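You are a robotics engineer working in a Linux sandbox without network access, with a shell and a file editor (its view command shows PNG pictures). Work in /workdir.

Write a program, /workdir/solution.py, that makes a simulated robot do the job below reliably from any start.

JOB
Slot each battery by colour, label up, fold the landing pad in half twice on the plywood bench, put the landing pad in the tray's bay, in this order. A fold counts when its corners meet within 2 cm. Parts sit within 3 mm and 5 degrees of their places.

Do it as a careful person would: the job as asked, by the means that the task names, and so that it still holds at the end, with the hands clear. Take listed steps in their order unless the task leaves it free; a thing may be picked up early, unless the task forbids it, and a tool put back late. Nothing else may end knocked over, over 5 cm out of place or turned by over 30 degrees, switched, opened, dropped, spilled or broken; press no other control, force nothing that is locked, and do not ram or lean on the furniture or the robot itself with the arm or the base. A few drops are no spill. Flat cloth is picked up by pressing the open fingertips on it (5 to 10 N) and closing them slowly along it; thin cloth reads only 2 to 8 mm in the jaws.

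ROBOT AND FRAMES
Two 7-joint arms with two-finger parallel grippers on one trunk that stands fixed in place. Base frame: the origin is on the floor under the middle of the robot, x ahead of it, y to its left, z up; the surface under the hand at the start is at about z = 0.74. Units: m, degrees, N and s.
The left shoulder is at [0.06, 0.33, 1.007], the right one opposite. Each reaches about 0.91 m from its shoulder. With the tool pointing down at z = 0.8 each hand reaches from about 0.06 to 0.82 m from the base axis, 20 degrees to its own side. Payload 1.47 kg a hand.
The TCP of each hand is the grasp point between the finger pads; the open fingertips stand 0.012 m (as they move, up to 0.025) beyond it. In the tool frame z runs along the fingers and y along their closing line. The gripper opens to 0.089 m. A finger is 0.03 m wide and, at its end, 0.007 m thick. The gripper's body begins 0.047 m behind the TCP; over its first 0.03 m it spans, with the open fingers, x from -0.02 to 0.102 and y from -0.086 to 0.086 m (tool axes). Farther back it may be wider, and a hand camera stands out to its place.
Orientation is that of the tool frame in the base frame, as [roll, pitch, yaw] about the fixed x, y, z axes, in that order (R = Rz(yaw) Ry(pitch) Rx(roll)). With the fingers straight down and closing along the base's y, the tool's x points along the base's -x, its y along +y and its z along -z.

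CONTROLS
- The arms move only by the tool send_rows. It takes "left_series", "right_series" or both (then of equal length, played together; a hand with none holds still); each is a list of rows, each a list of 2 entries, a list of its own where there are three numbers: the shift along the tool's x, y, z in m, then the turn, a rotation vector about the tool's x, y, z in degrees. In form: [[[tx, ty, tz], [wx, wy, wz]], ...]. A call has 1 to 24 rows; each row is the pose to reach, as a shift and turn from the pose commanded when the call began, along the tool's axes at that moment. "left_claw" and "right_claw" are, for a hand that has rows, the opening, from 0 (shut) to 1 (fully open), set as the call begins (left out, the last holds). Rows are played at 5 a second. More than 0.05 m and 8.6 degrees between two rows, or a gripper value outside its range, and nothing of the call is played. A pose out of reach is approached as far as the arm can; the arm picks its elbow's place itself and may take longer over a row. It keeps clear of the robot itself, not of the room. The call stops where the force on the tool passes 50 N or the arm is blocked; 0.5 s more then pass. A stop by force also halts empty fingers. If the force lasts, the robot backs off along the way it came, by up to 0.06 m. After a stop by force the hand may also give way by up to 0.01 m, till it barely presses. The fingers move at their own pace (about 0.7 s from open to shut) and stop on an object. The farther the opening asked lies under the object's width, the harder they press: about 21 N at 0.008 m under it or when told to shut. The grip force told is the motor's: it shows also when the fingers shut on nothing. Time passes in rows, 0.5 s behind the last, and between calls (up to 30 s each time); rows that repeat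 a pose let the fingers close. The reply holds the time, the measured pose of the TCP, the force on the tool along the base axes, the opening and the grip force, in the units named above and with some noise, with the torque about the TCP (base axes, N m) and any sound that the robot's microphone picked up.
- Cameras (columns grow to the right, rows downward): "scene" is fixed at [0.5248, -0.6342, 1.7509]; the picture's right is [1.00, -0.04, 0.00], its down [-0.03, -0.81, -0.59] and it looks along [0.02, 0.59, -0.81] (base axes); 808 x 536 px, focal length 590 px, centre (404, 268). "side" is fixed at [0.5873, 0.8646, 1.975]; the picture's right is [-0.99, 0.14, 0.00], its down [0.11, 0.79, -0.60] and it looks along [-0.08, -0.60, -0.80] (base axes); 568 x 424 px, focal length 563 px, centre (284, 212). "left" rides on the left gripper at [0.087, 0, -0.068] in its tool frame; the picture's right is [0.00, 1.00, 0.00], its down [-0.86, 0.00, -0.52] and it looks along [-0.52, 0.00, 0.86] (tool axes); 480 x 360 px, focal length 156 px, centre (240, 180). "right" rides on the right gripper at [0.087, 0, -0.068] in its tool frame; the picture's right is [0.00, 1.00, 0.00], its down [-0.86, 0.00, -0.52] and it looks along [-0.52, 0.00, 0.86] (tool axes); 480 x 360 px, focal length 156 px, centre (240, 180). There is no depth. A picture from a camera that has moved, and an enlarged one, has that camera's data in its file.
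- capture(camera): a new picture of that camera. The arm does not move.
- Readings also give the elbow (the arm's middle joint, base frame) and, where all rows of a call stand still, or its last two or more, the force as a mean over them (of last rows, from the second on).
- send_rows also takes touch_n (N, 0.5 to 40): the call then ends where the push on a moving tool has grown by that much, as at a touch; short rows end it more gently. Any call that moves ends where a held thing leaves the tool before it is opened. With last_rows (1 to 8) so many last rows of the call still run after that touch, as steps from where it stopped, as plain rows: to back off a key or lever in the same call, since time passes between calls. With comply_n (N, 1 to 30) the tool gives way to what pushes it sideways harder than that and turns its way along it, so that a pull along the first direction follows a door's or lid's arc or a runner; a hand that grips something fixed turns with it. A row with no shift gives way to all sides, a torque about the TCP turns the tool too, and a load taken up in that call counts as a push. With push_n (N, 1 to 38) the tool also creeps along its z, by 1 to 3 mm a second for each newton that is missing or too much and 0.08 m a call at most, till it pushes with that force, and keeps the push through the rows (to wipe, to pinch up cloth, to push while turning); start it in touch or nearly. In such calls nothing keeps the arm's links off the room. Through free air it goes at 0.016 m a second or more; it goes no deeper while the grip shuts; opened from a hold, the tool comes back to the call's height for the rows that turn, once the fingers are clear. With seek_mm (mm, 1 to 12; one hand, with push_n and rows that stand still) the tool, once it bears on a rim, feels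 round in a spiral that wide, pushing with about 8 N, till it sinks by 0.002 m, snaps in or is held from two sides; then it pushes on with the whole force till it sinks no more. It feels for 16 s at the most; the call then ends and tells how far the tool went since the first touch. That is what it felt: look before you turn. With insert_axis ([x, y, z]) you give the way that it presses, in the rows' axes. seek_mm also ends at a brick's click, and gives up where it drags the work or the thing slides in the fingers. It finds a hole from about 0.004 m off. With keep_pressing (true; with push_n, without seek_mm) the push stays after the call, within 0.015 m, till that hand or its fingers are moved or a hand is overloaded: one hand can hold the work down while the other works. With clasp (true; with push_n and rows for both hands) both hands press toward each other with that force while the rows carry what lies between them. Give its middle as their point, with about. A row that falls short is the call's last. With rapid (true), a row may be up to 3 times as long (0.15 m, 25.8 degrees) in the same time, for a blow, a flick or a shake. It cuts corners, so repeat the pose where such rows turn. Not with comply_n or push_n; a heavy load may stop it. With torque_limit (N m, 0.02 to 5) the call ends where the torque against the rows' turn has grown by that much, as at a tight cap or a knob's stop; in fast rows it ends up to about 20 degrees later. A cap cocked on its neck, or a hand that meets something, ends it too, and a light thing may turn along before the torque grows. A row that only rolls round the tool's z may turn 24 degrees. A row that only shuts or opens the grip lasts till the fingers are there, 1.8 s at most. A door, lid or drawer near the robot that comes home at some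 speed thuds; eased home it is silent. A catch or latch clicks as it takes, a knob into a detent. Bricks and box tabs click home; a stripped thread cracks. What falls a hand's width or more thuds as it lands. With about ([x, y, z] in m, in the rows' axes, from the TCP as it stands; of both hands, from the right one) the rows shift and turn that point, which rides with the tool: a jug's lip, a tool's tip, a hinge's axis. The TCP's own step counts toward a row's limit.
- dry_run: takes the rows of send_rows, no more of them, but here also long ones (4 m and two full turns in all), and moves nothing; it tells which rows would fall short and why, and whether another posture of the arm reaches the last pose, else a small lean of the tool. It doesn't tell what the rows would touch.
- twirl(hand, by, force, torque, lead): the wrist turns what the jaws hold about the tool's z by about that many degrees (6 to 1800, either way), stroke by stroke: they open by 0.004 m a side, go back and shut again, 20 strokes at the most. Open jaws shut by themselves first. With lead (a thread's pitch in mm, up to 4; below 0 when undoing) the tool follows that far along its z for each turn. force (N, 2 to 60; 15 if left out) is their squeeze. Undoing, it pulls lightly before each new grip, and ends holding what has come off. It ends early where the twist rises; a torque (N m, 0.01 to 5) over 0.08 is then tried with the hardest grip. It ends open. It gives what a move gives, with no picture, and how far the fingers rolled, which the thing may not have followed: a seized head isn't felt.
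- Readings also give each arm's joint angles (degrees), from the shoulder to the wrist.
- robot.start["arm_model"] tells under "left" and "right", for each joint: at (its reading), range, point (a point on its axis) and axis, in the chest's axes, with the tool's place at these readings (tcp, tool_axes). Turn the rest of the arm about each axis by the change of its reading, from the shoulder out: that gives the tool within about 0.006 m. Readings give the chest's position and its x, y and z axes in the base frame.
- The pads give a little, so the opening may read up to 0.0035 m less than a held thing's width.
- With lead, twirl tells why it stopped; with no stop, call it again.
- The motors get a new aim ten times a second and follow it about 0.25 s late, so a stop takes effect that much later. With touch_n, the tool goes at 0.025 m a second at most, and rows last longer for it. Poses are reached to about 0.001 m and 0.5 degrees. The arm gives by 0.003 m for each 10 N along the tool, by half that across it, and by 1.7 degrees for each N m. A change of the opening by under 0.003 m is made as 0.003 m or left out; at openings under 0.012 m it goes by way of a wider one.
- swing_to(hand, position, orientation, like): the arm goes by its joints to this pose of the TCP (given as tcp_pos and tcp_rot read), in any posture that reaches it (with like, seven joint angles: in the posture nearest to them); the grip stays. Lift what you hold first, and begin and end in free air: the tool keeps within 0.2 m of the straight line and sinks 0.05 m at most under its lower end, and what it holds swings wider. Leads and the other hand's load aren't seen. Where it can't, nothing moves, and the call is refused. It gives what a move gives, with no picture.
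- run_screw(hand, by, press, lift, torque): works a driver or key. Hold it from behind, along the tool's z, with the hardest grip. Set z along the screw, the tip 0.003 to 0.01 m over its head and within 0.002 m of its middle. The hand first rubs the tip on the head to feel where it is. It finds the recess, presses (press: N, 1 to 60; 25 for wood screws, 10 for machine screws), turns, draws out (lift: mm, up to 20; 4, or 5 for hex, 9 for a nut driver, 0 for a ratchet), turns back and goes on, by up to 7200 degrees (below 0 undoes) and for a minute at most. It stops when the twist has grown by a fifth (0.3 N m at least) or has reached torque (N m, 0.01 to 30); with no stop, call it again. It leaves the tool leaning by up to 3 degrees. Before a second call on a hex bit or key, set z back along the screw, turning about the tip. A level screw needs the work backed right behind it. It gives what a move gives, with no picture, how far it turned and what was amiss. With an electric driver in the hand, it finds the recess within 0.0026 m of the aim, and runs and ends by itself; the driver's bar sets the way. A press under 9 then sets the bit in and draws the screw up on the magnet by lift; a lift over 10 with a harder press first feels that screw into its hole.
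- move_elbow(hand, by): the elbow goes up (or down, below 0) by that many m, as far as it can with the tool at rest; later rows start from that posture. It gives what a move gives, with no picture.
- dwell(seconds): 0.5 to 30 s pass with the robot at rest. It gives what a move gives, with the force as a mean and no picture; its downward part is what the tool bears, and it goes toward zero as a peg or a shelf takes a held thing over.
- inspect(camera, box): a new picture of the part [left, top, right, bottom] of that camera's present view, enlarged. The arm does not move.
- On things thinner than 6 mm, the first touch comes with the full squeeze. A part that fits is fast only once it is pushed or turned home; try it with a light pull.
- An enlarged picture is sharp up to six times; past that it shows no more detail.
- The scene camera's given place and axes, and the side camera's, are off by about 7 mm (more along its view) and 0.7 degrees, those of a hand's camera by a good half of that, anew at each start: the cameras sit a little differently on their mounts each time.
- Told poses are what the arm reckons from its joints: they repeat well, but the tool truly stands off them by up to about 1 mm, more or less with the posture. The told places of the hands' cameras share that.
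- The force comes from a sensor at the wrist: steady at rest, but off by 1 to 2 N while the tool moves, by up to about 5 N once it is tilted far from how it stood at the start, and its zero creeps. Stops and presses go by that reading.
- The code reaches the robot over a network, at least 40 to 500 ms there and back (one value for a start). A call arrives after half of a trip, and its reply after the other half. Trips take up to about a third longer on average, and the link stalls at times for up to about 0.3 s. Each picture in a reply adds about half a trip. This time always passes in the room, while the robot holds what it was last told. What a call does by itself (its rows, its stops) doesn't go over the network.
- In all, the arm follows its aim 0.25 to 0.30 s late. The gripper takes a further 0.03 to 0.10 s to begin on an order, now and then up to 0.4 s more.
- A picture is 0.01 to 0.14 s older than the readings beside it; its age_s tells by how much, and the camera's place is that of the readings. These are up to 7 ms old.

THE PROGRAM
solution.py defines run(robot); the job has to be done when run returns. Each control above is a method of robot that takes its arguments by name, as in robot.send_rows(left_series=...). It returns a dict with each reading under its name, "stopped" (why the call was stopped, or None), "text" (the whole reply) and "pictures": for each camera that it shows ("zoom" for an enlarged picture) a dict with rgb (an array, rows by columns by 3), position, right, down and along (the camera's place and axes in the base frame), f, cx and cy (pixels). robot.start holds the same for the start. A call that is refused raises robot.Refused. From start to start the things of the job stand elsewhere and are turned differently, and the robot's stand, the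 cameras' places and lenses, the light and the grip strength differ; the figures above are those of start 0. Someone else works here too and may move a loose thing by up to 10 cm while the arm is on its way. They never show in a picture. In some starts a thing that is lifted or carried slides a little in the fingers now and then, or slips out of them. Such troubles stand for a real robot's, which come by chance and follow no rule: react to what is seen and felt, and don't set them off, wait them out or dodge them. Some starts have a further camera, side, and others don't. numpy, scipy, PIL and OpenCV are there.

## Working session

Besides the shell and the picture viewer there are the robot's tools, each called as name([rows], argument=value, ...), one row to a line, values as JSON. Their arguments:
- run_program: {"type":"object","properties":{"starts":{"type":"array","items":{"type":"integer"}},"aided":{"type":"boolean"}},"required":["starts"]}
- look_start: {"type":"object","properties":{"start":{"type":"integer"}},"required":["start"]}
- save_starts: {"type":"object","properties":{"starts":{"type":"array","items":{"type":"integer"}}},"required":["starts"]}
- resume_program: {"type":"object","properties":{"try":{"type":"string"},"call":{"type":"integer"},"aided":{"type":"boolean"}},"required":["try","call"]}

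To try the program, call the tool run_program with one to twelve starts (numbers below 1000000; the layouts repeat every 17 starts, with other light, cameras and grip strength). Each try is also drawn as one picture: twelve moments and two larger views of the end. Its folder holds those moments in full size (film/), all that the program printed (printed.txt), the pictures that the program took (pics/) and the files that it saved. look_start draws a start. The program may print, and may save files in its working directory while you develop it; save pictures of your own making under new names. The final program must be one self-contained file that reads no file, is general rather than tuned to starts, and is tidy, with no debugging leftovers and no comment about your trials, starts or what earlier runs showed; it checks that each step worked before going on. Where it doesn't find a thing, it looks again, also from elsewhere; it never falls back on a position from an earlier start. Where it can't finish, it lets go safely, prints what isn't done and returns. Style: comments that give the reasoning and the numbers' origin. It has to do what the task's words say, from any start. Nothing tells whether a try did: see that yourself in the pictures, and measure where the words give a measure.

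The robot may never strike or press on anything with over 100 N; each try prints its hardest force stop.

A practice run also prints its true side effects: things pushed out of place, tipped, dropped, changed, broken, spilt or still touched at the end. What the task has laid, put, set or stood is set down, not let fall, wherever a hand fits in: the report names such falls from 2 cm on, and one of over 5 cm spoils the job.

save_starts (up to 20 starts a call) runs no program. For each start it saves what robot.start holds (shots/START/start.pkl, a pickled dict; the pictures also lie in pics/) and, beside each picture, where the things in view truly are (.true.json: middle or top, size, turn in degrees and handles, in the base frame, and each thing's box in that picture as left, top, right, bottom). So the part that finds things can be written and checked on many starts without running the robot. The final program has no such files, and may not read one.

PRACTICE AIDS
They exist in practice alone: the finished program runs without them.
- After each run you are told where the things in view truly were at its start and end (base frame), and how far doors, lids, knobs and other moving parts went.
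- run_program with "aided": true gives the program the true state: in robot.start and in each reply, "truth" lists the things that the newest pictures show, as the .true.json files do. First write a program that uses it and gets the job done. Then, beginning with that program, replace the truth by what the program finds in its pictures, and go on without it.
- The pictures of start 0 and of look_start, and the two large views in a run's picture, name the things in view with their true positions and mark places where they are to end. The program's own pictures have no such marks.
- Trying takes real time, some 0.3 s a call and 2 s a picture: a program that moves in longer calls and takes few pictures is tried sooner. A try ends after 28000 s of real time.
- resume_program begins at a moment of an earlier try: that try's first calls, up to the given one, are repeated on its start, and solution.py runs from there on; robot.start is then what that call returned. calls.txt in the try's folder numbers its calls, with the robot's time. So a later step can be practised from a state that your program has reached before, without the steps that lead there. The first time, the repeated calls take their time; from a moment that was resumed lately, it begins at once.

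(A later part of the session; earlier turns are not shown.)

```bash
cd /workdir && ls && wc -l src/*.py dev/*.py && cat build.sh && cat src/a_head.py src/b_vision.py
```

```text
build.sh
dev
log.txt
pics
runs
shots
solution.py
src
start0
   41 src/a_head.py
  230 src/b_vision.py
  178 src/c_arms.py
  294 src/d_packs.py
    8 src/f_main.py
  162 dev/base.py
   26 dev/e1.py
   27 dev/e2.py
   17 dev/e3.py
   23 dev/e4.py
   14 dev/e5.py
   24 dev/e6.py
   28 dev/e7.py
   14 dev/mont.py
    9 dev/show.py
   23 dev/trace.py
   18 dev/util.py
   52 dev/v0.py
   43 dev/wrap.py
   85 dev/x1.py
 1316 total
#!/bin/bash
# build.sh final | dev [extra.py...]
cd /workdir
if [ "$1" = final ]; then cat src/*.py > solution.py; else shift; cat src/*.py "$@" dev/wrap.py dev/trace.py > solution.py; fi
cd /tmp && python -c "import sys; sys.path.insert(0,'/workdir'); import solution"
"""Slot the flight packs by colour, fold the landing pad twice, lay it in the tray's bay.

Lengths are in m and angles in degrees, in the base frame. All places come from the two hand
cameras; the constants are sizes of the things and of the robot.
"""
from collections import namedtuple
from itertools import product

import cv2
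import numpy as np
from scipy.ndimage import gaussian_filter1d
from scipy.optimize import least_squares
from scipy.spatial.transform import Rotation

# The robot, from its data sheet.
BENCH = 0.74
SHOULDER = {"left": np.array([0.06, 0.33]), "right": np.array([0.06, -0.33])}
SIDE = {"left": 1, "right": -1}
FULL_OPENING = 0.089
CAMERA_ON_TOOL = np.array([0.087, 0.0, -0.068])
TOOL_DOWN = Rotation.from_euler("xyz", [180, 0, 180], degrees=True)
TIP = 0.025      # nearly shut fingertips stand this far beyond the TCP
WRIST = 0.247    # from the TCP back to the wrist's middle
REACH = 0.69     # from a shoulder, tool straight down at the bench, less 2 cm to spare

# The things, as measured in plan views.
PACK = np.array([0.062, 0.034, 0.033])
LABEL_OFFSET = 0.0056                       # from the pack's middle, along it
FOAM = BENCH + 0.030                        # top of the foam, on which the colour strips lie
POCKET_FLOOR = BENCH + 0.016
BAY_FLOOR = BENCH + 0.004
TRAY_RIM = BENCH + 0.036
SLOT_Y = 0.074 * np.array([1.5, 0.5, -0.5, -1.5])
POCKET_X = 0.031                            # tray frame: origin amid the strips, x to the bay
TRAY_X, TRAY_Y = (-0.016, 0.344), (-0.155, 0.155)


class Unfinished(Exception):
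    """A step that could not be made to work."""


# ---------------------------------------------------------------- pictures

def axes_of(pose):
    """Rows x, y, z of a flat thing whose pose is (x, y, z, yaw, pitch)."""
    return Rotation.from_euler("ZY", pose[3:5], degrees=True).as_matrix().T


def point_on(pose, x, y=0.0, z=0.0):
    return pose[:3] + np.array([x, y, z]) @ axes_of(pose)


def wrapped(angle, period=360.0):
    return (angle + period / 2) % period - period / 2


class View:
    """A picture with its camera, corrected by the mount's error (shift, rotation vector)."""

    def __init__(self, picture, mount, gains):
        self.rgb = picture["rgb"].astype(np.float32) * np.float32(gains)
        self.f = picture["f"]
        self.centre = np.array([picture["cx"], picture["cy"]]) - 0.5
        self.told_place = np.array(picture["position"])
        self.told_axes = np.array([picture[name] for name in ("right", "down", "along")])
        self.remount(mount)

    def remount(self, mount):
        self.mount = mount
        self.place = self.told_place + mount[:3] @ self.told_axes
        self.axes = Rotation.from_rotvec(-mount[3:], degrees=True).as_matrix() @ self.told_axes
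        return self

    def project(self, points):
        d = (points - self.place) @ self.axes.T
        return self.centre + self.f * d[..., :2] / np.maximum(d[..., 2:], 1e-3)

    def on_plane(self, pixels, origin, normal):
        rays = (pixels - self.centre) / self.f @ self.axes[:2] + self.axes[2]
        return self.place + rays * ((origin - self.place) @ normal / (rays @ normal))[..., None]

    def sample(self, points):
        """Colours at a 2-D array of points; NaN outside the picture."""
        uv = self.project(points).astype(np.float32)
        return cv2.remap(self.rgb, uv[..., 0], uv[..., 1], cv2.INTER_LINEAR,
                         borderValue=(np.nan,) * 3)

    def plan(self, pose, xs, ys, cell):
        """The colours and the points of a grid laid in the plane of a pose."""
        x, y = (np.arange(lo + cell / 2, hi, cell) for lo, hi in (xs, ys))
        axes = axes_of(pose)
        points = pose[:3] + x[:, None, None] * axes[0] + y[None, :, None] * axes[1]
        return self.sample(points), points

    def colour(self, pose, xs, ys):
        rgb = self.plan(pose, xs, ys, 0.001)[0].reshape(-1, 3)
        rgb = rgb[np.isfinite(rgb[:, 0])]
        return np.median(rgb, axis=0) if len(rgb) else np.ones(3)


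def chroma(rgb):
    """Colour apart from brightness: (0, 0) for grey."""
    r, g, b = np.moveaxis(np.log(np.maximum(rgb, 4.0)), -1, 0)
    return np.stack([r - g, b - g], axis=-1)


def paint(rgb):
    """High on white, pink, green and blue, even in shadow; low on black and on yellow print."""
    r, g, b = np.moveaxis(rgb, -1, 0)
    return b + 2 * np.abs(r - 1.2 * g + 0.2 * b) + np.maximum(b - g, 0)


def wood_gains(view):
    """Channel gains that give the bench, the commonest bright thing in view, plywood's colour."""
    rgb = view.plan(np.array([0, 0, BENCH, 0, 0]), (0.3, 0.95), (-0.7, 0.5), 0.005)[0]
    rgb = rgb[np.isfinite(rgb[..., 0])]
    rgb = rgb[rgb[:, 1] > 0.75 * np.percentile(rgb[:, 1], 75)]
    return np.array([190.0, 155.0, 110.0]) / np.median(rgb, axis=0)


def slopes(image, faint):
    """Gradients scaled to unit length, so that glare and shadow don't matter, unless faint."""
    image = cv2.GaussianBlur(image, (0, 0), 0.6)
    g = np.nan_to_num(np.dstack(np.gradient(image)))
    return (g / np.sqrt((g ** 2).sum(axis=2, keepdims=True) + faint ** 2)).astype(np.float32)


class Mark:
    """A flat pattern of known size: rectangles on a plain ground, each (x0, x1, y0, y1, shade).

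    All of them make the template by which it is found; the sides of the first few, which are
    sharp, then give its pose to a fraction of a millimetre.
    """

    def __init__(self, ground, rectangles, sharp):
        self.ground, self.rectangles = ground, rectangles
        self.darker = ground[4] > rectangles[0][4]
        points, normals = [], []
        for x0, x1, y0, y1, _ in rectangles[:sharp]:
            for t in np.linspace(0.15, 0.85, 4):
                x, y = x0 + t * (x1 - x0), y0 + t * (y1 - y0)
                points += [(x0, y, 0), (x1, y, 0), (x, y0, 0), (x, y1, 0)]
                normals += [(-1, 0, 0), (1, 0, 0), (0, -1, 0), (0, 1, 0)]
        self.points, self.normals = np.array(points), np.array(normals, float)

    def template(self, cell):
        x0, x1, y0, y1, shade = self.ground
        x, y = (np.arange(lo + cell / 2, hi, cell) for lo, hi in ((x0, x1), (y0, y1)))
        image = np.full((len(x), len(y)), shade, np.float32)
        for a, b, c, d, tone in self.rectangles:
            cover = np.outer(*(np.clip(np.minimum(t - lo, hi - t) / cell + 0.5, 0, 1)
                               for t, lo, hi in ((x, a, b), (y, c, d))))
            image += cover * (tone - image)
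        g = np.dstack(np.gradient(image))
        return (g / np.linalg.norm(g, axis=2).sum()).astype(np.float32)

    def search(self, view, middle, radius, heights, yaws, cell=0.001, least=0.58):
        """Level poses, best first, at which the picture's slopes agree with the template's."""
        template, (x0, x1, y0, y1, _) = self.template(cell), self.ground
        found = []
        for z, yaw in product(heights, yaws):
            pose = np.r_[middle[:2], z, yaw, 0.0]
            rgb, points = view.plan(pose, (x0 - radius, x1 + radius),
                                    (y0 - radius, y1 + radius), cell)
            # The strongest channel is high for every paint, blue too, and low for black.
            score = cv2.matchTemplate(slopes(rgb.max(axis=2), 4.0), template, cv2.TM_CCORR)
            peaks = (score > least) & (score == cv2.dilate(score, np.ones((9, 9))))
            corner = np.array([x0 + cell / 2, y0 + cell / 2, 0]) @ axes_of(pose)
            found += [(score[i, j], np.r_[points[i, j] - corner, yaw, 0.0])
                      for i, j in np.argwhere(peaks)]
        return [pose for _, pose in sorted(found, key=lambda hit: -hit[0])]

    def edges(self, view, pose, reach, cone=90):
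        """Pixels of the steepest step within reach of each edge point, and which are real.

        Only points within cone degrees of straight below the camera count.
        """
        axes = axes_of(pose)
        points, normals = pose[:3] + self.points @ axes, self.normals @ axes
        across = np.linspace(-1.3, 1.3, 53) * reach
        lines = points[:, None] + across[None, :, None] * normals[:, None]
        along = np.cross(normals, axes[2])[:, None]
        profile = paint(np.mean([view.sample(lines + t * along)
                                 for t in np.linspace(-0.002, 0.002, 7)], axis=0))
        rays = view.place - points
        steep = rays[:, 2] > np.cos(np.radians(cone)) * np.linalg.norm(rays, axis=1)
        inside = np.isfinite(profile).all(axis=1) & steep
        profile = np.nan_to_num(profile) * (1 if self.darker else -1)
        slope = gaussian_filter1d(profile, 2.0, axis=1, order=1)
        row, best = np.arange(len(points)), slope[:, 6:-6].argmax(axis=1) + 6
        a, b, c = (slope[row, best + k] for k in (-1, 0, 1))
        between = np.clip(0.5 * (a - c) / np.minimum(a - 2 * b + c, -1e-6), -1, 1)
        shift = across[best] + between * (across[1] - across[0])
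        step = profile[row, best + 6] - profile[row, best - 6]
        return view.project(points + shift[:, None] * normals), inside & (step > 8)

    def solve(self, sightings, pose, free):
        """Least squares over the free ones of the pose's 5 and the mount's 6 numbers.

        Returns the pose, the mount, and how many edge points fit to 0.5 mm.
        """
        unit = np.r_[[0.004] * 3, 4.0, 4.0, [0.004] * 3, [0.4] * 3]
        first = np.r_[pose, sightings[0][0].mount]

        def state(step):
            x = first.copy()
            x[free] += step * unit[free]
            return x

        def misfit(step):
            x = state(step)
            axes, errors = axes_of(x), []
            for view, pixels, real in sightings:
                seen = (view.remount(x[5:]).on_plane(pixels, x[:3], axes[2]) - x[:3]) @ axes.T
                errors.append(((seen - self.points) * self.normals).sum(axis=1)[real])
            # The mount's error is about one unit in each number, which serves as its prior.
            return np.r_[np.concatenate(errors) / 0.00025, x[5:] / unit[5:], 0.1 * step]

        step = np.zeros(len(free))
        for loss in ("soft_l1", "cauchy"):
            step = least_squares(misfit, step, loss=loss).x
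        x = state(step)
        return x[:5], x[5:], int((np.abs(misfit(step)[:-6 - len(free)]) < 2).sum())

    def fit(self, view, pose, free=(0, 1, 3), reaches=(0.0025, 0.002, 0.0015), cone=90):
        """The refined pose, the number of edge points that bear it out, and those points."""
        for reach in reaches:
            sighting = (view, *self.edges(view, pose, reach, cone))
            pose, _, support = self.solve([sighting], pose, list(free))
        return pose, support, sighting


# Four bright strips on black foam; a black label with a line of yellow print on a bright pack.
STRIPS = Mark((-0.013, 0.06, -0.148, 0.148, 0.0),
              [(-0.0081, 0.0081, y - 0.0291, y + 0.0291, 1.0) for y in SLOT_Y], sharp=4)
YELLOW_PRINT = (-0.0166, 0.0166, -0.009, -0.0023)
LABEL = Mark((-0.035, 0.024, -0.0165, 0.0165, 1.0),
             [(-0.01923, 0.01923, -0.01382, 0.01382, 0.0), YELLOW_PRINT + (0.8,),
              (-0.0166, 0.0035, 0.004, 0.008, 0.4)], sharp=1)

Pack = namedtuple("Pack", "label slot")


def middle_of(label):
    """The middle of a pack's top, from its label's pose."""
    return point_on(label, -LABEL_OFFSET)


def slot_for(rgb, strip_chromas):
    """The strip that has this colour. Glare pales a colour but keeps its hue."""
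    c = chroma(rgb)
    errors = [np.linalg.norm(c - s * np.clip(c @ s / (s @ s + 1e-9), 0.3, 1.6))
              for s in strip_chromas]
    return int(np.argmin(errors))


def packs_in(view, middle, radius, strip_chromas, floors=(BENCH,)):
    """The packs that lie label up on one of the floors, within radius of a point."""
    packs = []
    for label in LABEL.search(view, middle, radius, np.add(floors, PACK[2]), range(0, 360, 8)):
        if any(np.linalg.norm(label[:2] - pack.label[:2]) < 0.03 for pack in packs):
            continue
        ink, black = (view.plan(label, YELLOW_PRINT[:2], ys, 0.001)[0].mean(axis=(0, 1))
                      for ys in (YELLOW_PRINT[2:], (0.0, 0.012)))
        body = view.colour(label, (-0.032, -0.022), (-0.012, 0.012))
        ink_yellow, black_yellow = (rgb[:2].min() - rgb[2] for rgb in (ink, black))
        if ink_yellow > black_yellow + 20 and black_yellow < 15 and black.max() < 0.8 * body.max():
            packs.append(Pack(label, slot_for(body, strip_chromas)))
    return packs
```

```bash
cd /workdir && cat src/c_arms.py src/f_main.py dev/wrap.py dev/trace.py dev/util.py dev/show.py
```

```text
# ---------------------------------------------------------------- arms

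def hand_pose(xy, z, yaw, tilt=(0.0, 0.0)):
    """A hand's pose: TCP, yaw from tool-down, and a tilt (rotation vector about base x, y).

    Yaw is not wrapped. It runs from 0 to 330 for the left wrist and from 0 to -330 for the
    right one, so that a straight line between two poses never meets the wrist's stop.
    """
    return np.r_[xy[:2], z, yaw, tilt]


def attitude(pose):
    return (Rotation.from_rotvec([pose[4], pose[5], 0], degrees=True)
            * Rotation.from_euler("z", pose[3], degrees=True) * TOOL_DOWN)


def pose_from(position, rotation, near_yaw):
    z = rotation.apply([0, 0, 1])
    tilt = np.array([z[1], -z[0], 0]) * np.arccos(np.clip(-z[2], -1, 1)) / (np.hypot(*z[:2]) + 1e-9)
    yaw = (Rotation.from_rotvec(-tilt) * rotation * TOOL_DOWN.inv()).as_rotvec(degrees=True)[2]
    return np.r_[position, near_yaw + wrapped(yaw - near_yaw), np.degrees(tilt[:2])]


def at_height(pose, z):
    return np.r_[pose[:2], z, pose[3:]]


def camera_at(place, yaw):
    """The upright hand pose that puts the hand's camera at a place."""
    tcp = place - attitude(hand_pose((0, 0), 0, yaw)).apply(CAMERA_ON_TOOL)
    return hand_pose(tcp, tcp[2], yaw)


def leaning(degrees, heading):
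    """The tilt that points the fingers toward a heading and takes the wrist the other way."""
    return degrees * np.array([np.sin(np.radians(heading)), -np.cos(np.radians(heading))])


def overreach(hand, pose):
    """By how much the wrist would be too far from the shoulder; below 0 where it isn't."""
    wrist = pose[:3] - attitude(pose).apply([0, 0, WRIST])
    return np.linalg.norm(wrist - np.r_[SHOULDER[hand], 1.007]) - REACH


def within_reach(hand, pose):
    """The pose, drawn toward the shoulder as far as need be."""
    pose = pose.copy()
    while overreach(hand, pose) > 0:
        pose[:2] += 0.01 * (SHOULDER[hand] - pose[:2])
    return pose


class Arms:
    """The robot's controls in terms of poses in the base frame, and its cameras as views."""

    def __init__(self, robot):
        self.robot, self.reply = robot, robot.start
        self.mounts = {camera: np.zeros(6) for camera in ("left", "right", "scene")}
        self.gains = {}
        self.aims = {hand: self.pose(hand) for hand in SIDE}

    def pose(self, hand):
        joints = self.reply[hand + "_joint angles"]
        rotation = Rotation.from_euler("xyz", self.reply[hand + "_tcp_rot"], degrees=True)
        # With the elbow up, joints 1, 3 and 7 are about upright and add up to the yaw.
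        rough_yaw = SIDE[hand] * (180 + joints[6] - joints[0] - joints[2])
        return pose_from(np.array(self.reply[hand + "_tcp_pos"]), rotation, rough_yaw)

    def width(self, hand):
        return self.reply[hand + "_grip_width"]

    def swing(self, hand, pose):
        """Go through free air into the elbow-up posture, in which the joints have most room."""
        x, y = pose[:2] - SHOULDER[hand]
        inward = -SIDE[hand] * np.degrees(np.arctan2(y, x))
        like = [inward, 0, 0, 110, 0, 70, SIDE[hand] * pose[3] - 180 + inward]
        self.reply = self.robot.swing_to(
            hand=hand, position=pose[:3].tolist(), like=[float(q) for q in like],
            orientation=attitude(pose).as_euler("xyz", degrees=True).tolist())
        self.aims[hand] = self.pose(hand)

    def play(self, poses, openings=None, **options):
        """One call: a row for each pose of each hand. Returns why it stopped early, or None."""
        for hand, series in poses.items():
            now = self.aims[hand]
            back = attitude(now).inv()
            options[hand + "_series"] = [
                [back.apply(pose[:3] - now[:3]).tolist(),
                 (back * attitude(pose)).as_rotvec(degrees=True).tolist()] for pose in series]
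        for hand, opening in (openings or {}).items():
            options[hand + "_claw"] = float(np.clip(opening / FULL_OPENING, 0, 1))
        self.reply = self.robot.send_rows(**options)
        stopped = self.reply["stopped"]
        for hand, series in poses.items():
            # Rows count from the commanded pose, round which the measured one jitters by a
            # millimetre. So keep the last row as the aim, unless the hand didn't get there.
            error = self.pose(hand) - series[-1]
            astray = np.linalg.norm(error[:3]) > 0.006 or np.linalg.norm(error[3:]) > 3
            self.aims[hand] = series[-1] + error * (1.0 if stopped or astray else 0.15)
        return stopped

    def go(self, paths, step=0.04, openings=None, **options):
        """Follow each hand's waypoints, in step with one another, by step (m) a row at most."""
        stops = np.array([[self.aims[hand], *path] for hand, path in paths.items()])
        rows = []
        for k in range(stops.shape[1] - 1):
            leg = stops[:, k + 1] - stops[:, k]
            count = 1 + int(max(np.linalg.norm(leg[:, :3], axis=1).max() / step,
                                np.linalg.norm(leg[:, 3:], axis=1).max() / 7.0))
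            rows += [stops[:, k] + leg * (i + 1) / count for i in range(count)]
        for first in range(0, len(rows), 24):
            series = np.array(rows[first:first + 24]).swapaxes(0, 1)
            stopped = self.play(dict(zip(paths, series)), openings, **options)
            if stopped:
                return stopped
        return None

    def move(self, hand, *path, opening=None, **options):
        openings = None if opening is None else {hand: opening}
        return self.go({hand: path}, openings=openings, **options)

    def set_opening(self, hand, opening):
        self.play({hand: [self.aims[hand]]}, {hand: opening})

    def travel(self, hand, pose, height, **options):
        """Up to a clear height, across, and down to the pose."""
        now = self.aims[hand]
        path = [at_height(now, height)] if now[2] < height - 0.005 else []
        if pose[2] < height - 0.005:
            path.append(at_height(pose, height))
        return self.move(hand, *path, pose, **options)

    def park(self, hand):
        """To the near side of the bench, clear of the other hand and of the work."""
        self.travel(hand, hand_pose((0.36, 0.45 * SIDE[hand]), 1.0, 90 * SIDE[hand]), 0.88)

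    def look(self, camera, around=None, radius=0.0):
        """A new view: the whole picture, or enlarged on a level square around a point."""
        picture = self.robot.capture(camera=camera)["pictures"][camera]
        if camera not in self.gains:
            self.gains[camera] = wood_gains(View(picture, self.mounts[camera], np.ones(3)))
        view = View(picture, self.mounts[camera], self.gains[camera])
        if around is None:
            return view
        square = np.array([[-1, -1, 0], [-1, 1, 0], [1, -1, 0], [1, 1, 0]]) * np.r_[radius * np.ones(2), 0]
        pixels, size = view.project(around[:3] + square), np.array(view.rgb.shape[1::-1])
        half = size / 2 * np.clip((np.ptp(pixels, axis=0) / size).max(), 1 / 6, 1)
        middle = np.clip((pixels.min(axis=0) + pixels.max(axis=0)) / 2, half, size - half)
        box = [int(v) for v in np.r_[middle - half, middle + half]]
        picture = self.robot.inspect(camera=camera, box=box)["pictures"]["zoom"]
        return View(picture, self.mounts[camera], self.gains[camera])


def calibrate(arms, hand, mark, pose, stations, span):
    """Find the error of a hand camera's mount, by seeing one mark from several sides.

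    As told, the camera is several millimetres off, and a pocket leaves only one to spare.
    Returns the mark's pose, or None if the views don't agree: the mark may have been moved.
    """
    views, sightings = [], []
    for station in stations:
        arms.move(hand, within_reach(hand, station))
        views.append(arms.look(hand, pose, span))
        hits = mark.search(views[-1], pose, 0.025, pose[2] + np.linspace(-0.014, 0.014, 5),
                           pose[3] + np.array([-4, 0, 4]), least=0.5)
        if not hits:
            return None
        sightings.append(mark.fit(views[-1], hits[0], (0, 1, 2, 3), (0.003, 0.002, 0.0015))[2])
    free = [0, 1, 3, 5, 6, 7, 8, 9, 10]
    pose, mount, _ = mark.solve(sightings, pose, free)
    sightings = [(view.remount(mount), *mark.edges(view, pose, 0.002)) for view in views]
    pose, mount, support = mark.solve(sightings, pose, free)
    if support < 0.6 * len(views) * len(mark.points):
        return None
    arms.mounts[hand] = mount
    return pose


def run(robot):
    arms = Arms(robot)
    try:
        arms.swing("left", hand_pose((0.36, 0.45), 1.0, 90))
        tray = slot_packs(arms, find_tray(arms))
        arms.park("right")
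    except Unfinished as trouble:
        print("Not done:", trouble)


# ======================= dev wrapper (not part of the final program)
import pickle as _pk, traceback as _tb, builtins as _bi
np.set_printoptions(precision=4, suppress=True, linewidth=220)
_LOG = open('log.txt', 'w')
def log(*a):
    _bi.print(*a, file=_LOG); _LOG.flush()
class _Proxy:
    def __init__(s, robot):
        s._r = robot; s.start = dict(robot.start); s.Refused = robot.Refused; s.n = 0; s.pics = {}; s.truth = robot.start.get('truth')
    def __getattr__(s, name):
        def call(**kw):
            import sys
            f = sys._getframe(1); chain = []
            while f and f.f_code.co_name != 'run' and len(chain) < 8:
                chain.append(f.f_code.co_name); f = f.f_back
            r = getattr(s._r, name)(**kw); s.n += 1
            if 'truth' in r: s.truth = r['truth']
            where = '<'.join(c for c in chain if c not in ('play', 'go', 'move', 'travel', 'w', 'slot_one', 'slot_packs'))
            if r.get('pictures'):
                for k, p in r['pictures'].items(): s.pics[s.n] = dict(pic=p, cam=kw.get('camera'), truth=r.get('truth'), where=where)
                log(f'#{s.n} {name} {kw} [{where}]')
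            elif 'time_s' in r:
                hs = [h for h in ('left', 'right') if h+'_series' in kw or kw.get('hand') == h]
                opt = {k: (round(v, 2) if isinstance(v, float) else v) for k, v in kw.items() if not k.endswith('series') and k not in ('like', 'position', 'orientation', 'hand')}
                log(f"#{s.n} {r['time_s']} {name if name != 'send_rows' else ''} [{where}] {opt}", *[f"{h[0]}: {r[h+'_tcp_pos']} {r[h+'_tcp_rot']} F{r[h+'_ft_force']} w{r[h+'_grip_width']}/{r[h+'_finger_force']}" for h in hs], ('STOP ' + str(r['stopped'])[11:75]) if r['stopped'] else '', r.get('sound', '') or '')
                if 'sound' in r['text']: log('      SOUND', [t for t in r['text'].split(chr(10)) if 'sound' in t])
            return r
        return call
def true(name):
    for t in PROXY.truth or []:
        if t['name'].startswith(name): return t
_run = run
def run(robot):
    global PROXY
    PROXY = _Proxy(robot)
    try:
        (DEV if 'DEV' in globals() else _run)(PROXY)
    except BaseException:
        log(_tb.format_exc()); _bi.print(_tb.format_exc()[-600:])
    finally:
        _pk.dump(PROXY.pics, open('pics.pkl', 'wb'))
def _short(v):
    if isinstance(v, View): return 'View'
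    if isinstance(v, np.ndarray): return str(v) if v.size < 30 else f'arr{v.shape}'
    if isinstance(v, (Arms,)): return ''
    if isinstance(v, dict): return '{'+', '.join(f'{k}: {_short(x)}' for k, x in v.items())+'}'
    if type(v).__name__ == 'Tray': return 'Tray'+_short(v.pose)
    if isinstance(v, (list, tuple)): return '('+', '.join(_short(x) for x in v[:8])+')'
    if isinstance(v, float): return f'{v:.4f}'
    return str(v)[:80]
def _trace(name, owner=None):
    g = globals()
    if owner is None and name not in g: return
    f = getattr(owner, name) if owner else g[name]
    def w(*a, **k):
        r = f(*a, **k); log('  >>', name, _short(r)); return r
    w.__name__ = name
    setattr(owner, name, w) if owner else g.__setitem__(name, w)
for _n in TRACE if 'TRACE' in globals() else ('find_tray survey calibrate look_closely choose_grip take bring_nearer carry_and_insert is_slotted refind_tray'.split()): _trace(_n)
if 'TRACE' not in globals():
    _fit = Mark.fit
    def _fit2(self, view, pose, *a, **k):
        r = _fit(self, view, pose, *a, **k); log('     fit', 'L' if self is LABEL else 'S', (r[0]-pose)*[1e3,1e3,1e3,1,1], r[1]); return r
    Mark.fit = _fit2
import pickle, glob, numpy as np, cv2
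np.set_printoptions(precision=4, suppress=True, linewidth=200)
def load(pat='011'):
    return {int(f.split('start')[1].split('/')[0]): pickle.load(open(f,'rb')) for f in sorted(glob.glob(f'/workdir/runs/{pat}_start*/data.pkl'))}
def truth(D, name):
    for T in [D['start']['truth']]+[d['truth'] for d in D['data']]:
        for t in T:
            if t['name']==name: return t
def grid(ims, cols, out='/tmp/a.png', w=None):
    ims=[np.dstack([i]*3) if i.ndim==2 else i for i in ims]
    ims=[np.clip(i,0,255).astype(np.uint8) for i in ims]
    if w: ims=[cv2.resize(i,(w,int(i.shape[0]*w/i.shape[1])),interpolation=cv2.INTER_AREA) for i in ims]
    h=max(i.shape[0] for i in ims); w=max(i.shape[1] for i in ims)
    M=np.zeros((h*((len(ims)+cols-1)//cols), w*cols,3),np.uint8)
    for k,i in enumerate(ims): M[k//cols*h:k//cols*h+i.shape[0], k%cols*w:k%cols*w+i.shape[1]]=i
    cv2.imwrite(out, M[...,::-1])
def pics(run):
    return pickle.load(open(f'/workdir/runs/{run}/pics.pkl','rb'))
import sys; sys.path.insert(0,'/workdir/dev')
from util import *
# show.py cols run:n,n,n run:n ...
ims=[]
for a in sys.argv[2:]:
    r,ns=a.split(':'); P=pickle.load(open(f'/workdir/runs/{r}/pics.pkl','rb'))
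    for n in (sorted(P) if ns=='all' else map(int,ns.split(','))):
        im=P[n]['pic']['rgb'].copy(); im=cv2.resize(im,(480,int(480*im.shape[0]/im.shape[1])),interpolation=cv2.INTER_AREA); cv2.putText(im,f'{r} #{n}',(3,14),0,0.45,(0,255,255)); ims.append(im)
grid(ims,int(sys.argv[1]))
```

```bash
cd /workdir && cat src/d_packs.py
```

```text
# ---------------------------------------------------------------- the packs

Tray = namedtuple("Tray", "pose chromas")
Grip = namedtuple("Grip", "hand pose width")

HOVER = BENCH + 0.11    # the fingertips clear a slotted pack by 4 cm; the camera sees 33 deg aslant
GRIP_BELOW_TOP = 0.016  # a slotted pack stands 19 mm out of the foam
CARRY_FLOOR = TRAY_RIM + 0.007   # a carried pack's underside: low, so that a slip does no harm
LANE_X = -0.075         # in the tray's frame: bare bench between the tray and the robot
# Places of the right camera, 0.3 m over the packs, that between them see all the bench aslant.
SURVEY = [(0.42, -0.03), (0.42, 0.17), (0.42, -0.3), (0.6, 0.05), (0.58, 0.22), (0.62, -0.25),
          (0.3, 0.0)]


def find_tray(arms):
    """Find the colour strips, and calibrate the right camera on them."""
    for xy in ((0.56, -0.25), (0.52, -0.45), (0.52, -0.05)):
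        arms.swing("right", hand_pose(xy, 1.02, -180))
        hits = STRIPS.search(arms.look("right"), np.array(xy), 0.35, [FOAM], range(-42, 43, 3),
                             cell=0.002)
        if not hits:
            continue
        stations = [camera_at(point_on(hits[0], *offset), yaw) for offset, yaw in (
            ((0, -0.06, 0.27), -270), ((0.02, 0, 0.19), -180), ((0.03, 0.15, 0.15), -90),
            ((0, 0.06, 0.27), -90))]
        pose = calibrate(arms, "right", STRIPS, hits[0], stations, (0.04, 0.16))
        if pose is not None:
            view = arms.look("right")
            return Tray(pose, [chroma(view.colour(pose, (-0.005, 0.005), (y - 0.02, y + 0.02)))
                               for y in SLOT_Y])
    raise Unfinished("I can't find the tray")


def survey(arms, tray, wanted, near=None):
    """Look from place after place till the wanted packs are seen: {slot: label pose}."""
    spots = SURVEY if near is None else [near[:2] + (-0.08, 0.12), near[:2] + (0.05, 0.15)] + SURVEY
    found = {}
    for x, y in spots:
        station = within_reach("right", camera_at(np.array([x, y, BENCH + 0.33]), -90))
        arms.travel("right", station, HOVER, opening=FULL_OPENING)
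        view = arms.look("right")
        for pack in packs_in(view, view.place[:2] + (0.1, -0.08), 0.25, tray.chromas):
            found.setdefault(pack.slot, pack.label)
        if set(wanted) <= set(found):
            break
    return {slot: found[slot] for slot in wanted if slot in found}


def calibrate_left(arms, labels):
    """Calibrate the left camera on the label that is nearest to it. True if that worked."""
    label = min(labels.values(), key=lambda pose: np.linalg.norm(pose[:2] - SHOULDER["left"]))
    stations = [camera_at(label[:3] + (-0.1, -0.04, 0.2), 90)]
    stations += [hand_pose(label, HOVER, yaw) for yaw in (90, 180, 270)]
    arms.park("right")
    done = calibrate(arms, "left", LABEL, label, stations, 0.05) is not None
    arms.park("left")
    return done


def outside(points, pose, xs, ys):
    """How far the nearest of some points lies outside a rectangle in the frame of a pose."""
    x, y, _ = ((points - pose[:3]) @ axes_of(np.r_[pose[:4], 0]).T).T
    return np.maximum(np.maximum(xs[0] - x, x - xs[1]), np.maximum(ys[0] - y, y - ys[1])).min()


def finger_room(grip, tray, others):
    """The gap between the open fingers (30 by 7 mm) and the tray or the other packs."""
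    half = grip.width / 2 + 0.007
    corners = [(x, y, TIP) for x in (-0.015, 0, 0.015) for y in (-half - 0.007, -half, half, half + 0.007)]
    points = grip.pose[:3] + attitude(grip.pose).apply(corners)
    gaps = [outside(points, np.r_[middle_of(label), label[3:]], (-0.031, 0.031), (-0.017, 0.017))
            for label in others]
    if grip.pose[2] - TIP < FOAM:
        gaps.append(outside(points, tray.pose, TRAY_X, TRAY_Y))
    return min(gaps, default=1.0)


def grips_on(label):
    """All grips on a pack. The first is the one for slotting: right hand, upright, across it.

    The others only serve to bring it nearer: by its ends, with the left hand, or leaning round
    the jaws' closing line, which keeps the pads flat on the pack and adds up to 0.14 m of reach.
    """
    top = middle_of(label)
    for lean, hand, turn in product((0, 20, 35), ("right", "left"), (0, 180, 90, 270)):
        yaw = 90 * SIDE[hand] + wrapped(label[3] - 90, 180) + SIDE[hand] * turn
        yaw = SIDE[hand] * (SIDE[hand] * yaw % 360)
        if abs(yaw) < 300:
            pose = hand_pose(top, 0, yaw, leaning(lean, yaw + 180))
            pose[:3] = top - (0, 0, GRIP_BELOW_TOP) - attitude(pose).apply([0, 0, TIP])
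            yield Grip(hand, pose, PACK[0] if turn % 180 else PACK[1])


def choose_grip(label, tray, others):
    """The first grip within reach that has room for the fingers, and its place in that order."""
    grips = [(rank, grip) for rank, grip in enumerate(grips_on(label))
             if overreach(grip.hand, grip.pose) < 0]
    if not grips:
        raise Unfinished("a pack lies out of reach")
    return max(grips, key=lambda item: (min(finger_room(item[1], tray, others), 0.001), -item[0]))


def look_closely(arms, tray, slot, label):
    """The label's exact pose, seen from the right hand hovering over it; None if it is gone."""
    yaw = -90 + wrapped(label[3] - 90, 180)
    station = hand_pose(middle_of(label), HOVER + label[2] - BENCH - PACK[2], yaw)
    if overreach("right", station) > 0:
        station = within_reach("right", hand_pose(station, station[2] + 0.03, -90))
    arms.travel("right", station, HOVER, opening=0.048)
    view = arms.look("right", label, 0.06)
    for pack in packs_in(view, label, 0.04, tray.chromas, (BENCH, POCKET_FLOOR, FOAM)):
        if pack.slot == slot:
            pose, support, _ = LABEL.fit(view, pack.label, (0, 1, 2, 3, 4))
            if abs(pose[2] - BENCH - PACK[2]) < 0.003:
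                pose, support, _ = LABEL.fit(view, np.r_[pose[:2], BENCH + PACK[2], pose[3], 0])
            return pose if support >= 10 else None
    return None


def take(arms, grip):
    """Lower the open fingers round a pack and shut them. True if they hold its width."""
    hand, above = grip.hand, at_height(grip.pose, grip.pose[2] + 0.03)
    arms.travel(hand, above, max(HOVER, above[2]), opening=grip.width + 0.014)
    if not arms.move(hand, grip.pose, grip.pose, touch_n=4):
        arms.set_opening(hand, 0)
        if abs(arms.width(hand) - grip.width) < 0.004:
            return True
    let_go(arms, hand, grip.width)
    return False


def let_go(arms, hand, width):
    arms.set_opening(hand, width + 0.011)
    arms.move(hand, at_height(arms.aims[hand], max(HOVER, arms.aims[hand][2] + 0.03)))


def set_down(arms, grip):
    """Lower the held pack till the bench takes it, and let go."""
    if arms.width(grip.hand) > 0.02:
        arms.move(grip.hand, at_height(arms.aims[grip.hand], BENCH + 0.035), step=0.005, touch_n=3)
    let_go(arms, grip.hand, grip.width)


def bring_nearer(arms, tray, grip, label):
    """Move a pack that is awkward to take onto the lane. Returns where it should be now."""
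    spot = point_on(tray.pose, LANE_X - 0.02, TRAY_Y[1])
    if grip.hand == "left":
        spot[1] = max(spot[1], -0.15)
        arms.park("right")
    if take(arms, grip):
        high = at_height(grip.pose, grip.pose[2] + POCKET_FLOOR + PACK[2] + 0.008 - (label[2] - PACK[2]))
        there = high + np.r_[spot[:2] - middle_of(label)[:2], np.zeros(4)]
        arms.move(grip.hand, high, np.r_[there[0], high[1:]], there, step=0.03)
        label = label + np.r_[arms.pose(grip.hand)[:2] - grip.pose[:2], np.zeros(3)]
        label[2] = BENCH + PACK[2]
        set_down(arms, grip)
    if grip.hand == "left":
        arms.park("left")
    return label


def seated(tray_pose, slot, floor=POCKET_FLOOR):
    """The label's pose when the pack is on this floor at its pocket, readable from the robot."""
    pocket = point_on(tray_pose, POCKET_X, SLOT_Y[slot] - LABEL_OFFSET)
    return np.r_[pocket[:2], floor + PACK[2], tray_pose[3] - 90, 0]


class Held:
    """A pack in the right hand. The jaws square and centre it; the hover told the rest."""

    def __init__(self, arms, label):
        self.arms, pose = arms, arms.pose("right")
        self.turn = round((label[3] - pose[3]) / 180) * 180
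        self.offset = attitude(pose).inv().apply(label[:3] - pose[:3]) * (1, 0, 1)

    def label(self):
        pose = self.arms.pose("right")
        return np.r_[pose[:3] + attitude(pose).apply(self.offset), pose[3] + self.turn, 0]

    def hand_for(self, label):
        pose = hand_pose(label, label[2], (label[3] - self.turn) % 360 - 360)
        pose[:3] -= attitude(pose).apply(self.offset)
        return pose

    def look(self):
        """A view of the pack and what is below it; None if it has slid or is gone."""
        if self.arms.width("right") < 0.02:
            return None
        expected = self.label()
        view = self.arms.look("right", expected, 0.06)
        seen, support, _ = LABEL.fit(view, expected, (0, 1), (0.003, 0.002, 0.0015))
        along, across, _ = attitude(self.arms.pose("right")).inv().apply(seen[:3] - expected[:3])
        if support < 8 or abs(along) > 0.0015 or abs(across) > 0.002:
            return None
        # Sideways it can't have moved: that is the camera's own error, which the strips share.
        self.offset[1] += across
        return view


def carry_and_insert(arms, tray, slot, held):
    """Carry the held pack along the lane and lower it into its pocket. True if it went in."""
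    over = held.hand_for(seated(tray.pose, slot, CARRY_FLOOR))
    lane = hand_pose(point_on(tray.pose, LANE_X, SLOT_Y[slot]), over[2], over[3])
    start = at_height(arms.aims["right"], max(over[2], arms.aims["right"][2] + 0.02))
    corner = hand_pose((lane[0], start[1]), start[2], lane[3])
    if arms.move("right", start, corner, lane, step=0.03) or held.look() is None:
        return False
    top = held.hand_for(seated(tray.pose, slot, FOAM + 0.005))
    stopped = arms.move("right", over, top, step=0.03)
    for _ in range(3):
        view = None if stopped else held.look()
        if view is None:
            break
        # Strips seen more aslant than 42 degrees are partly behind the fingers.
        pose, support, _ = STRIPS.fit(view, tray.pose, (0, 1), cone=42)
        if support < 5:
            break
        top = held.hand_for(seated(pose, slot, FOAM + 0.005))
        bottom = held.hand_for(seated(pose, slot))
        arms.move("right", top, top)
        arms.move("right", at_height(bottom, bottom[2] - 0.003), step=0.003, touch_n=3)
        if arms.pose("right")[2] < bottom[2] + 0.004:
            let_go(arms, "right", PACK[1])
            return True
        stopped = arms.move("right", top)
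    if arms.width("right") > 0.02:
        high = over[2] + 0.015
        arms.move("right", at_height(arms.aims["right"], high), at_height(lane, high), step=0.03)
    return False


def is_slotted(tray, slot, label):
    """Within 2.5 mm and 4 degrees of its place, a little inside what the job allows."""
    goal = seated(tray.pose, slot)
    return (label is not None and abs(wrapped(label[3] - goal[3], 180)) < 4 and abs(label[4]) < 4
            and np.abs(middle_of(label) - middle_of(goal)).max() < 0.0025)


def refind_tray(arms, tray):
    """The tray as it stands now: it is light, and a touch can shift it."""
    arms.travel("right", camera_at(point_on(tray.pose, -0.02, 0.1, 0.22), -90), HOVER)
    view = arms.look("right", tray.pose, (0.1, 0.2))
    hits = STRIPS.search(view, tray.pose, 0.12, [FOAM], tray.pose[3] + np.arange(-30, 31, 2),
                         cell=0.0015)
    return tray._replace(pose=STRIPS.fit(view, hits[0])[0]) if hits else find_tray(arms)


def slot_one(arms, tray, slot, labels):
    """One try at one pack. Updates labels with where it was last seen; True once it is in."""
    label = look_closely(arms, tray, slot, labels[slot])
    if label is None:
        labels.update(survey(arms, tray, [slot], labels[slot]))
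        return False
    labels[slot] = label
    if is_slotted(tray, slot, label):
        return True
    rank, grip = choose_grip(label, tray, [labels[k] for k in labels if k != slot])
    if rank > 0 or abs(label[4]) > 2:
        labels[slot] = bring_nearer(arms, tray, grip, label)
    elif take(arms, grip):
        held = Held(arms, label)
        if carry_and_insert(arms, tray, slot, held):
            labels[slot] = seated(tray.pose, slot)
            return is_slotted(tray, slot, look_closely(arms, tray, slot, labels[slot]))
        labels[slot] = np.r_[held.label()[:2], BENCH + PACK[2], held.label()[3:]]
        set_down(arms, grip)
    return False


def slot_packs(arms, tray):
    """Slot all four packs, the nearest first so that none is carried over another."""
    slots = range(len(SLOT_Y))
    for _ in range(3):
        labels = survey(arms, tray, slots)
        if labels and calibrate_left(arms, labels):
            break
    else:
        raise Unfinished("I can't make out the packs")
    todo = list(slots)
    for _ in range(30):
        if not todo:
            return tray
        labels.update(survey(arms, tray, [k for k in todo if k not in labels]) if set(todo) - set(labels) else {})
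        seen = [k for k in todo if k in labels]
        if not seen:
            break
        slot = min(seen, key=lambda k: labels[k][0])
        if slot_one(arms, tray, slot, labels):
            todo.remove(slot)
        else:
            tray = refind_tray(arms, tray)
    raise Unfinished(f"{len(todo)} of the packs aren't in their slots")
```

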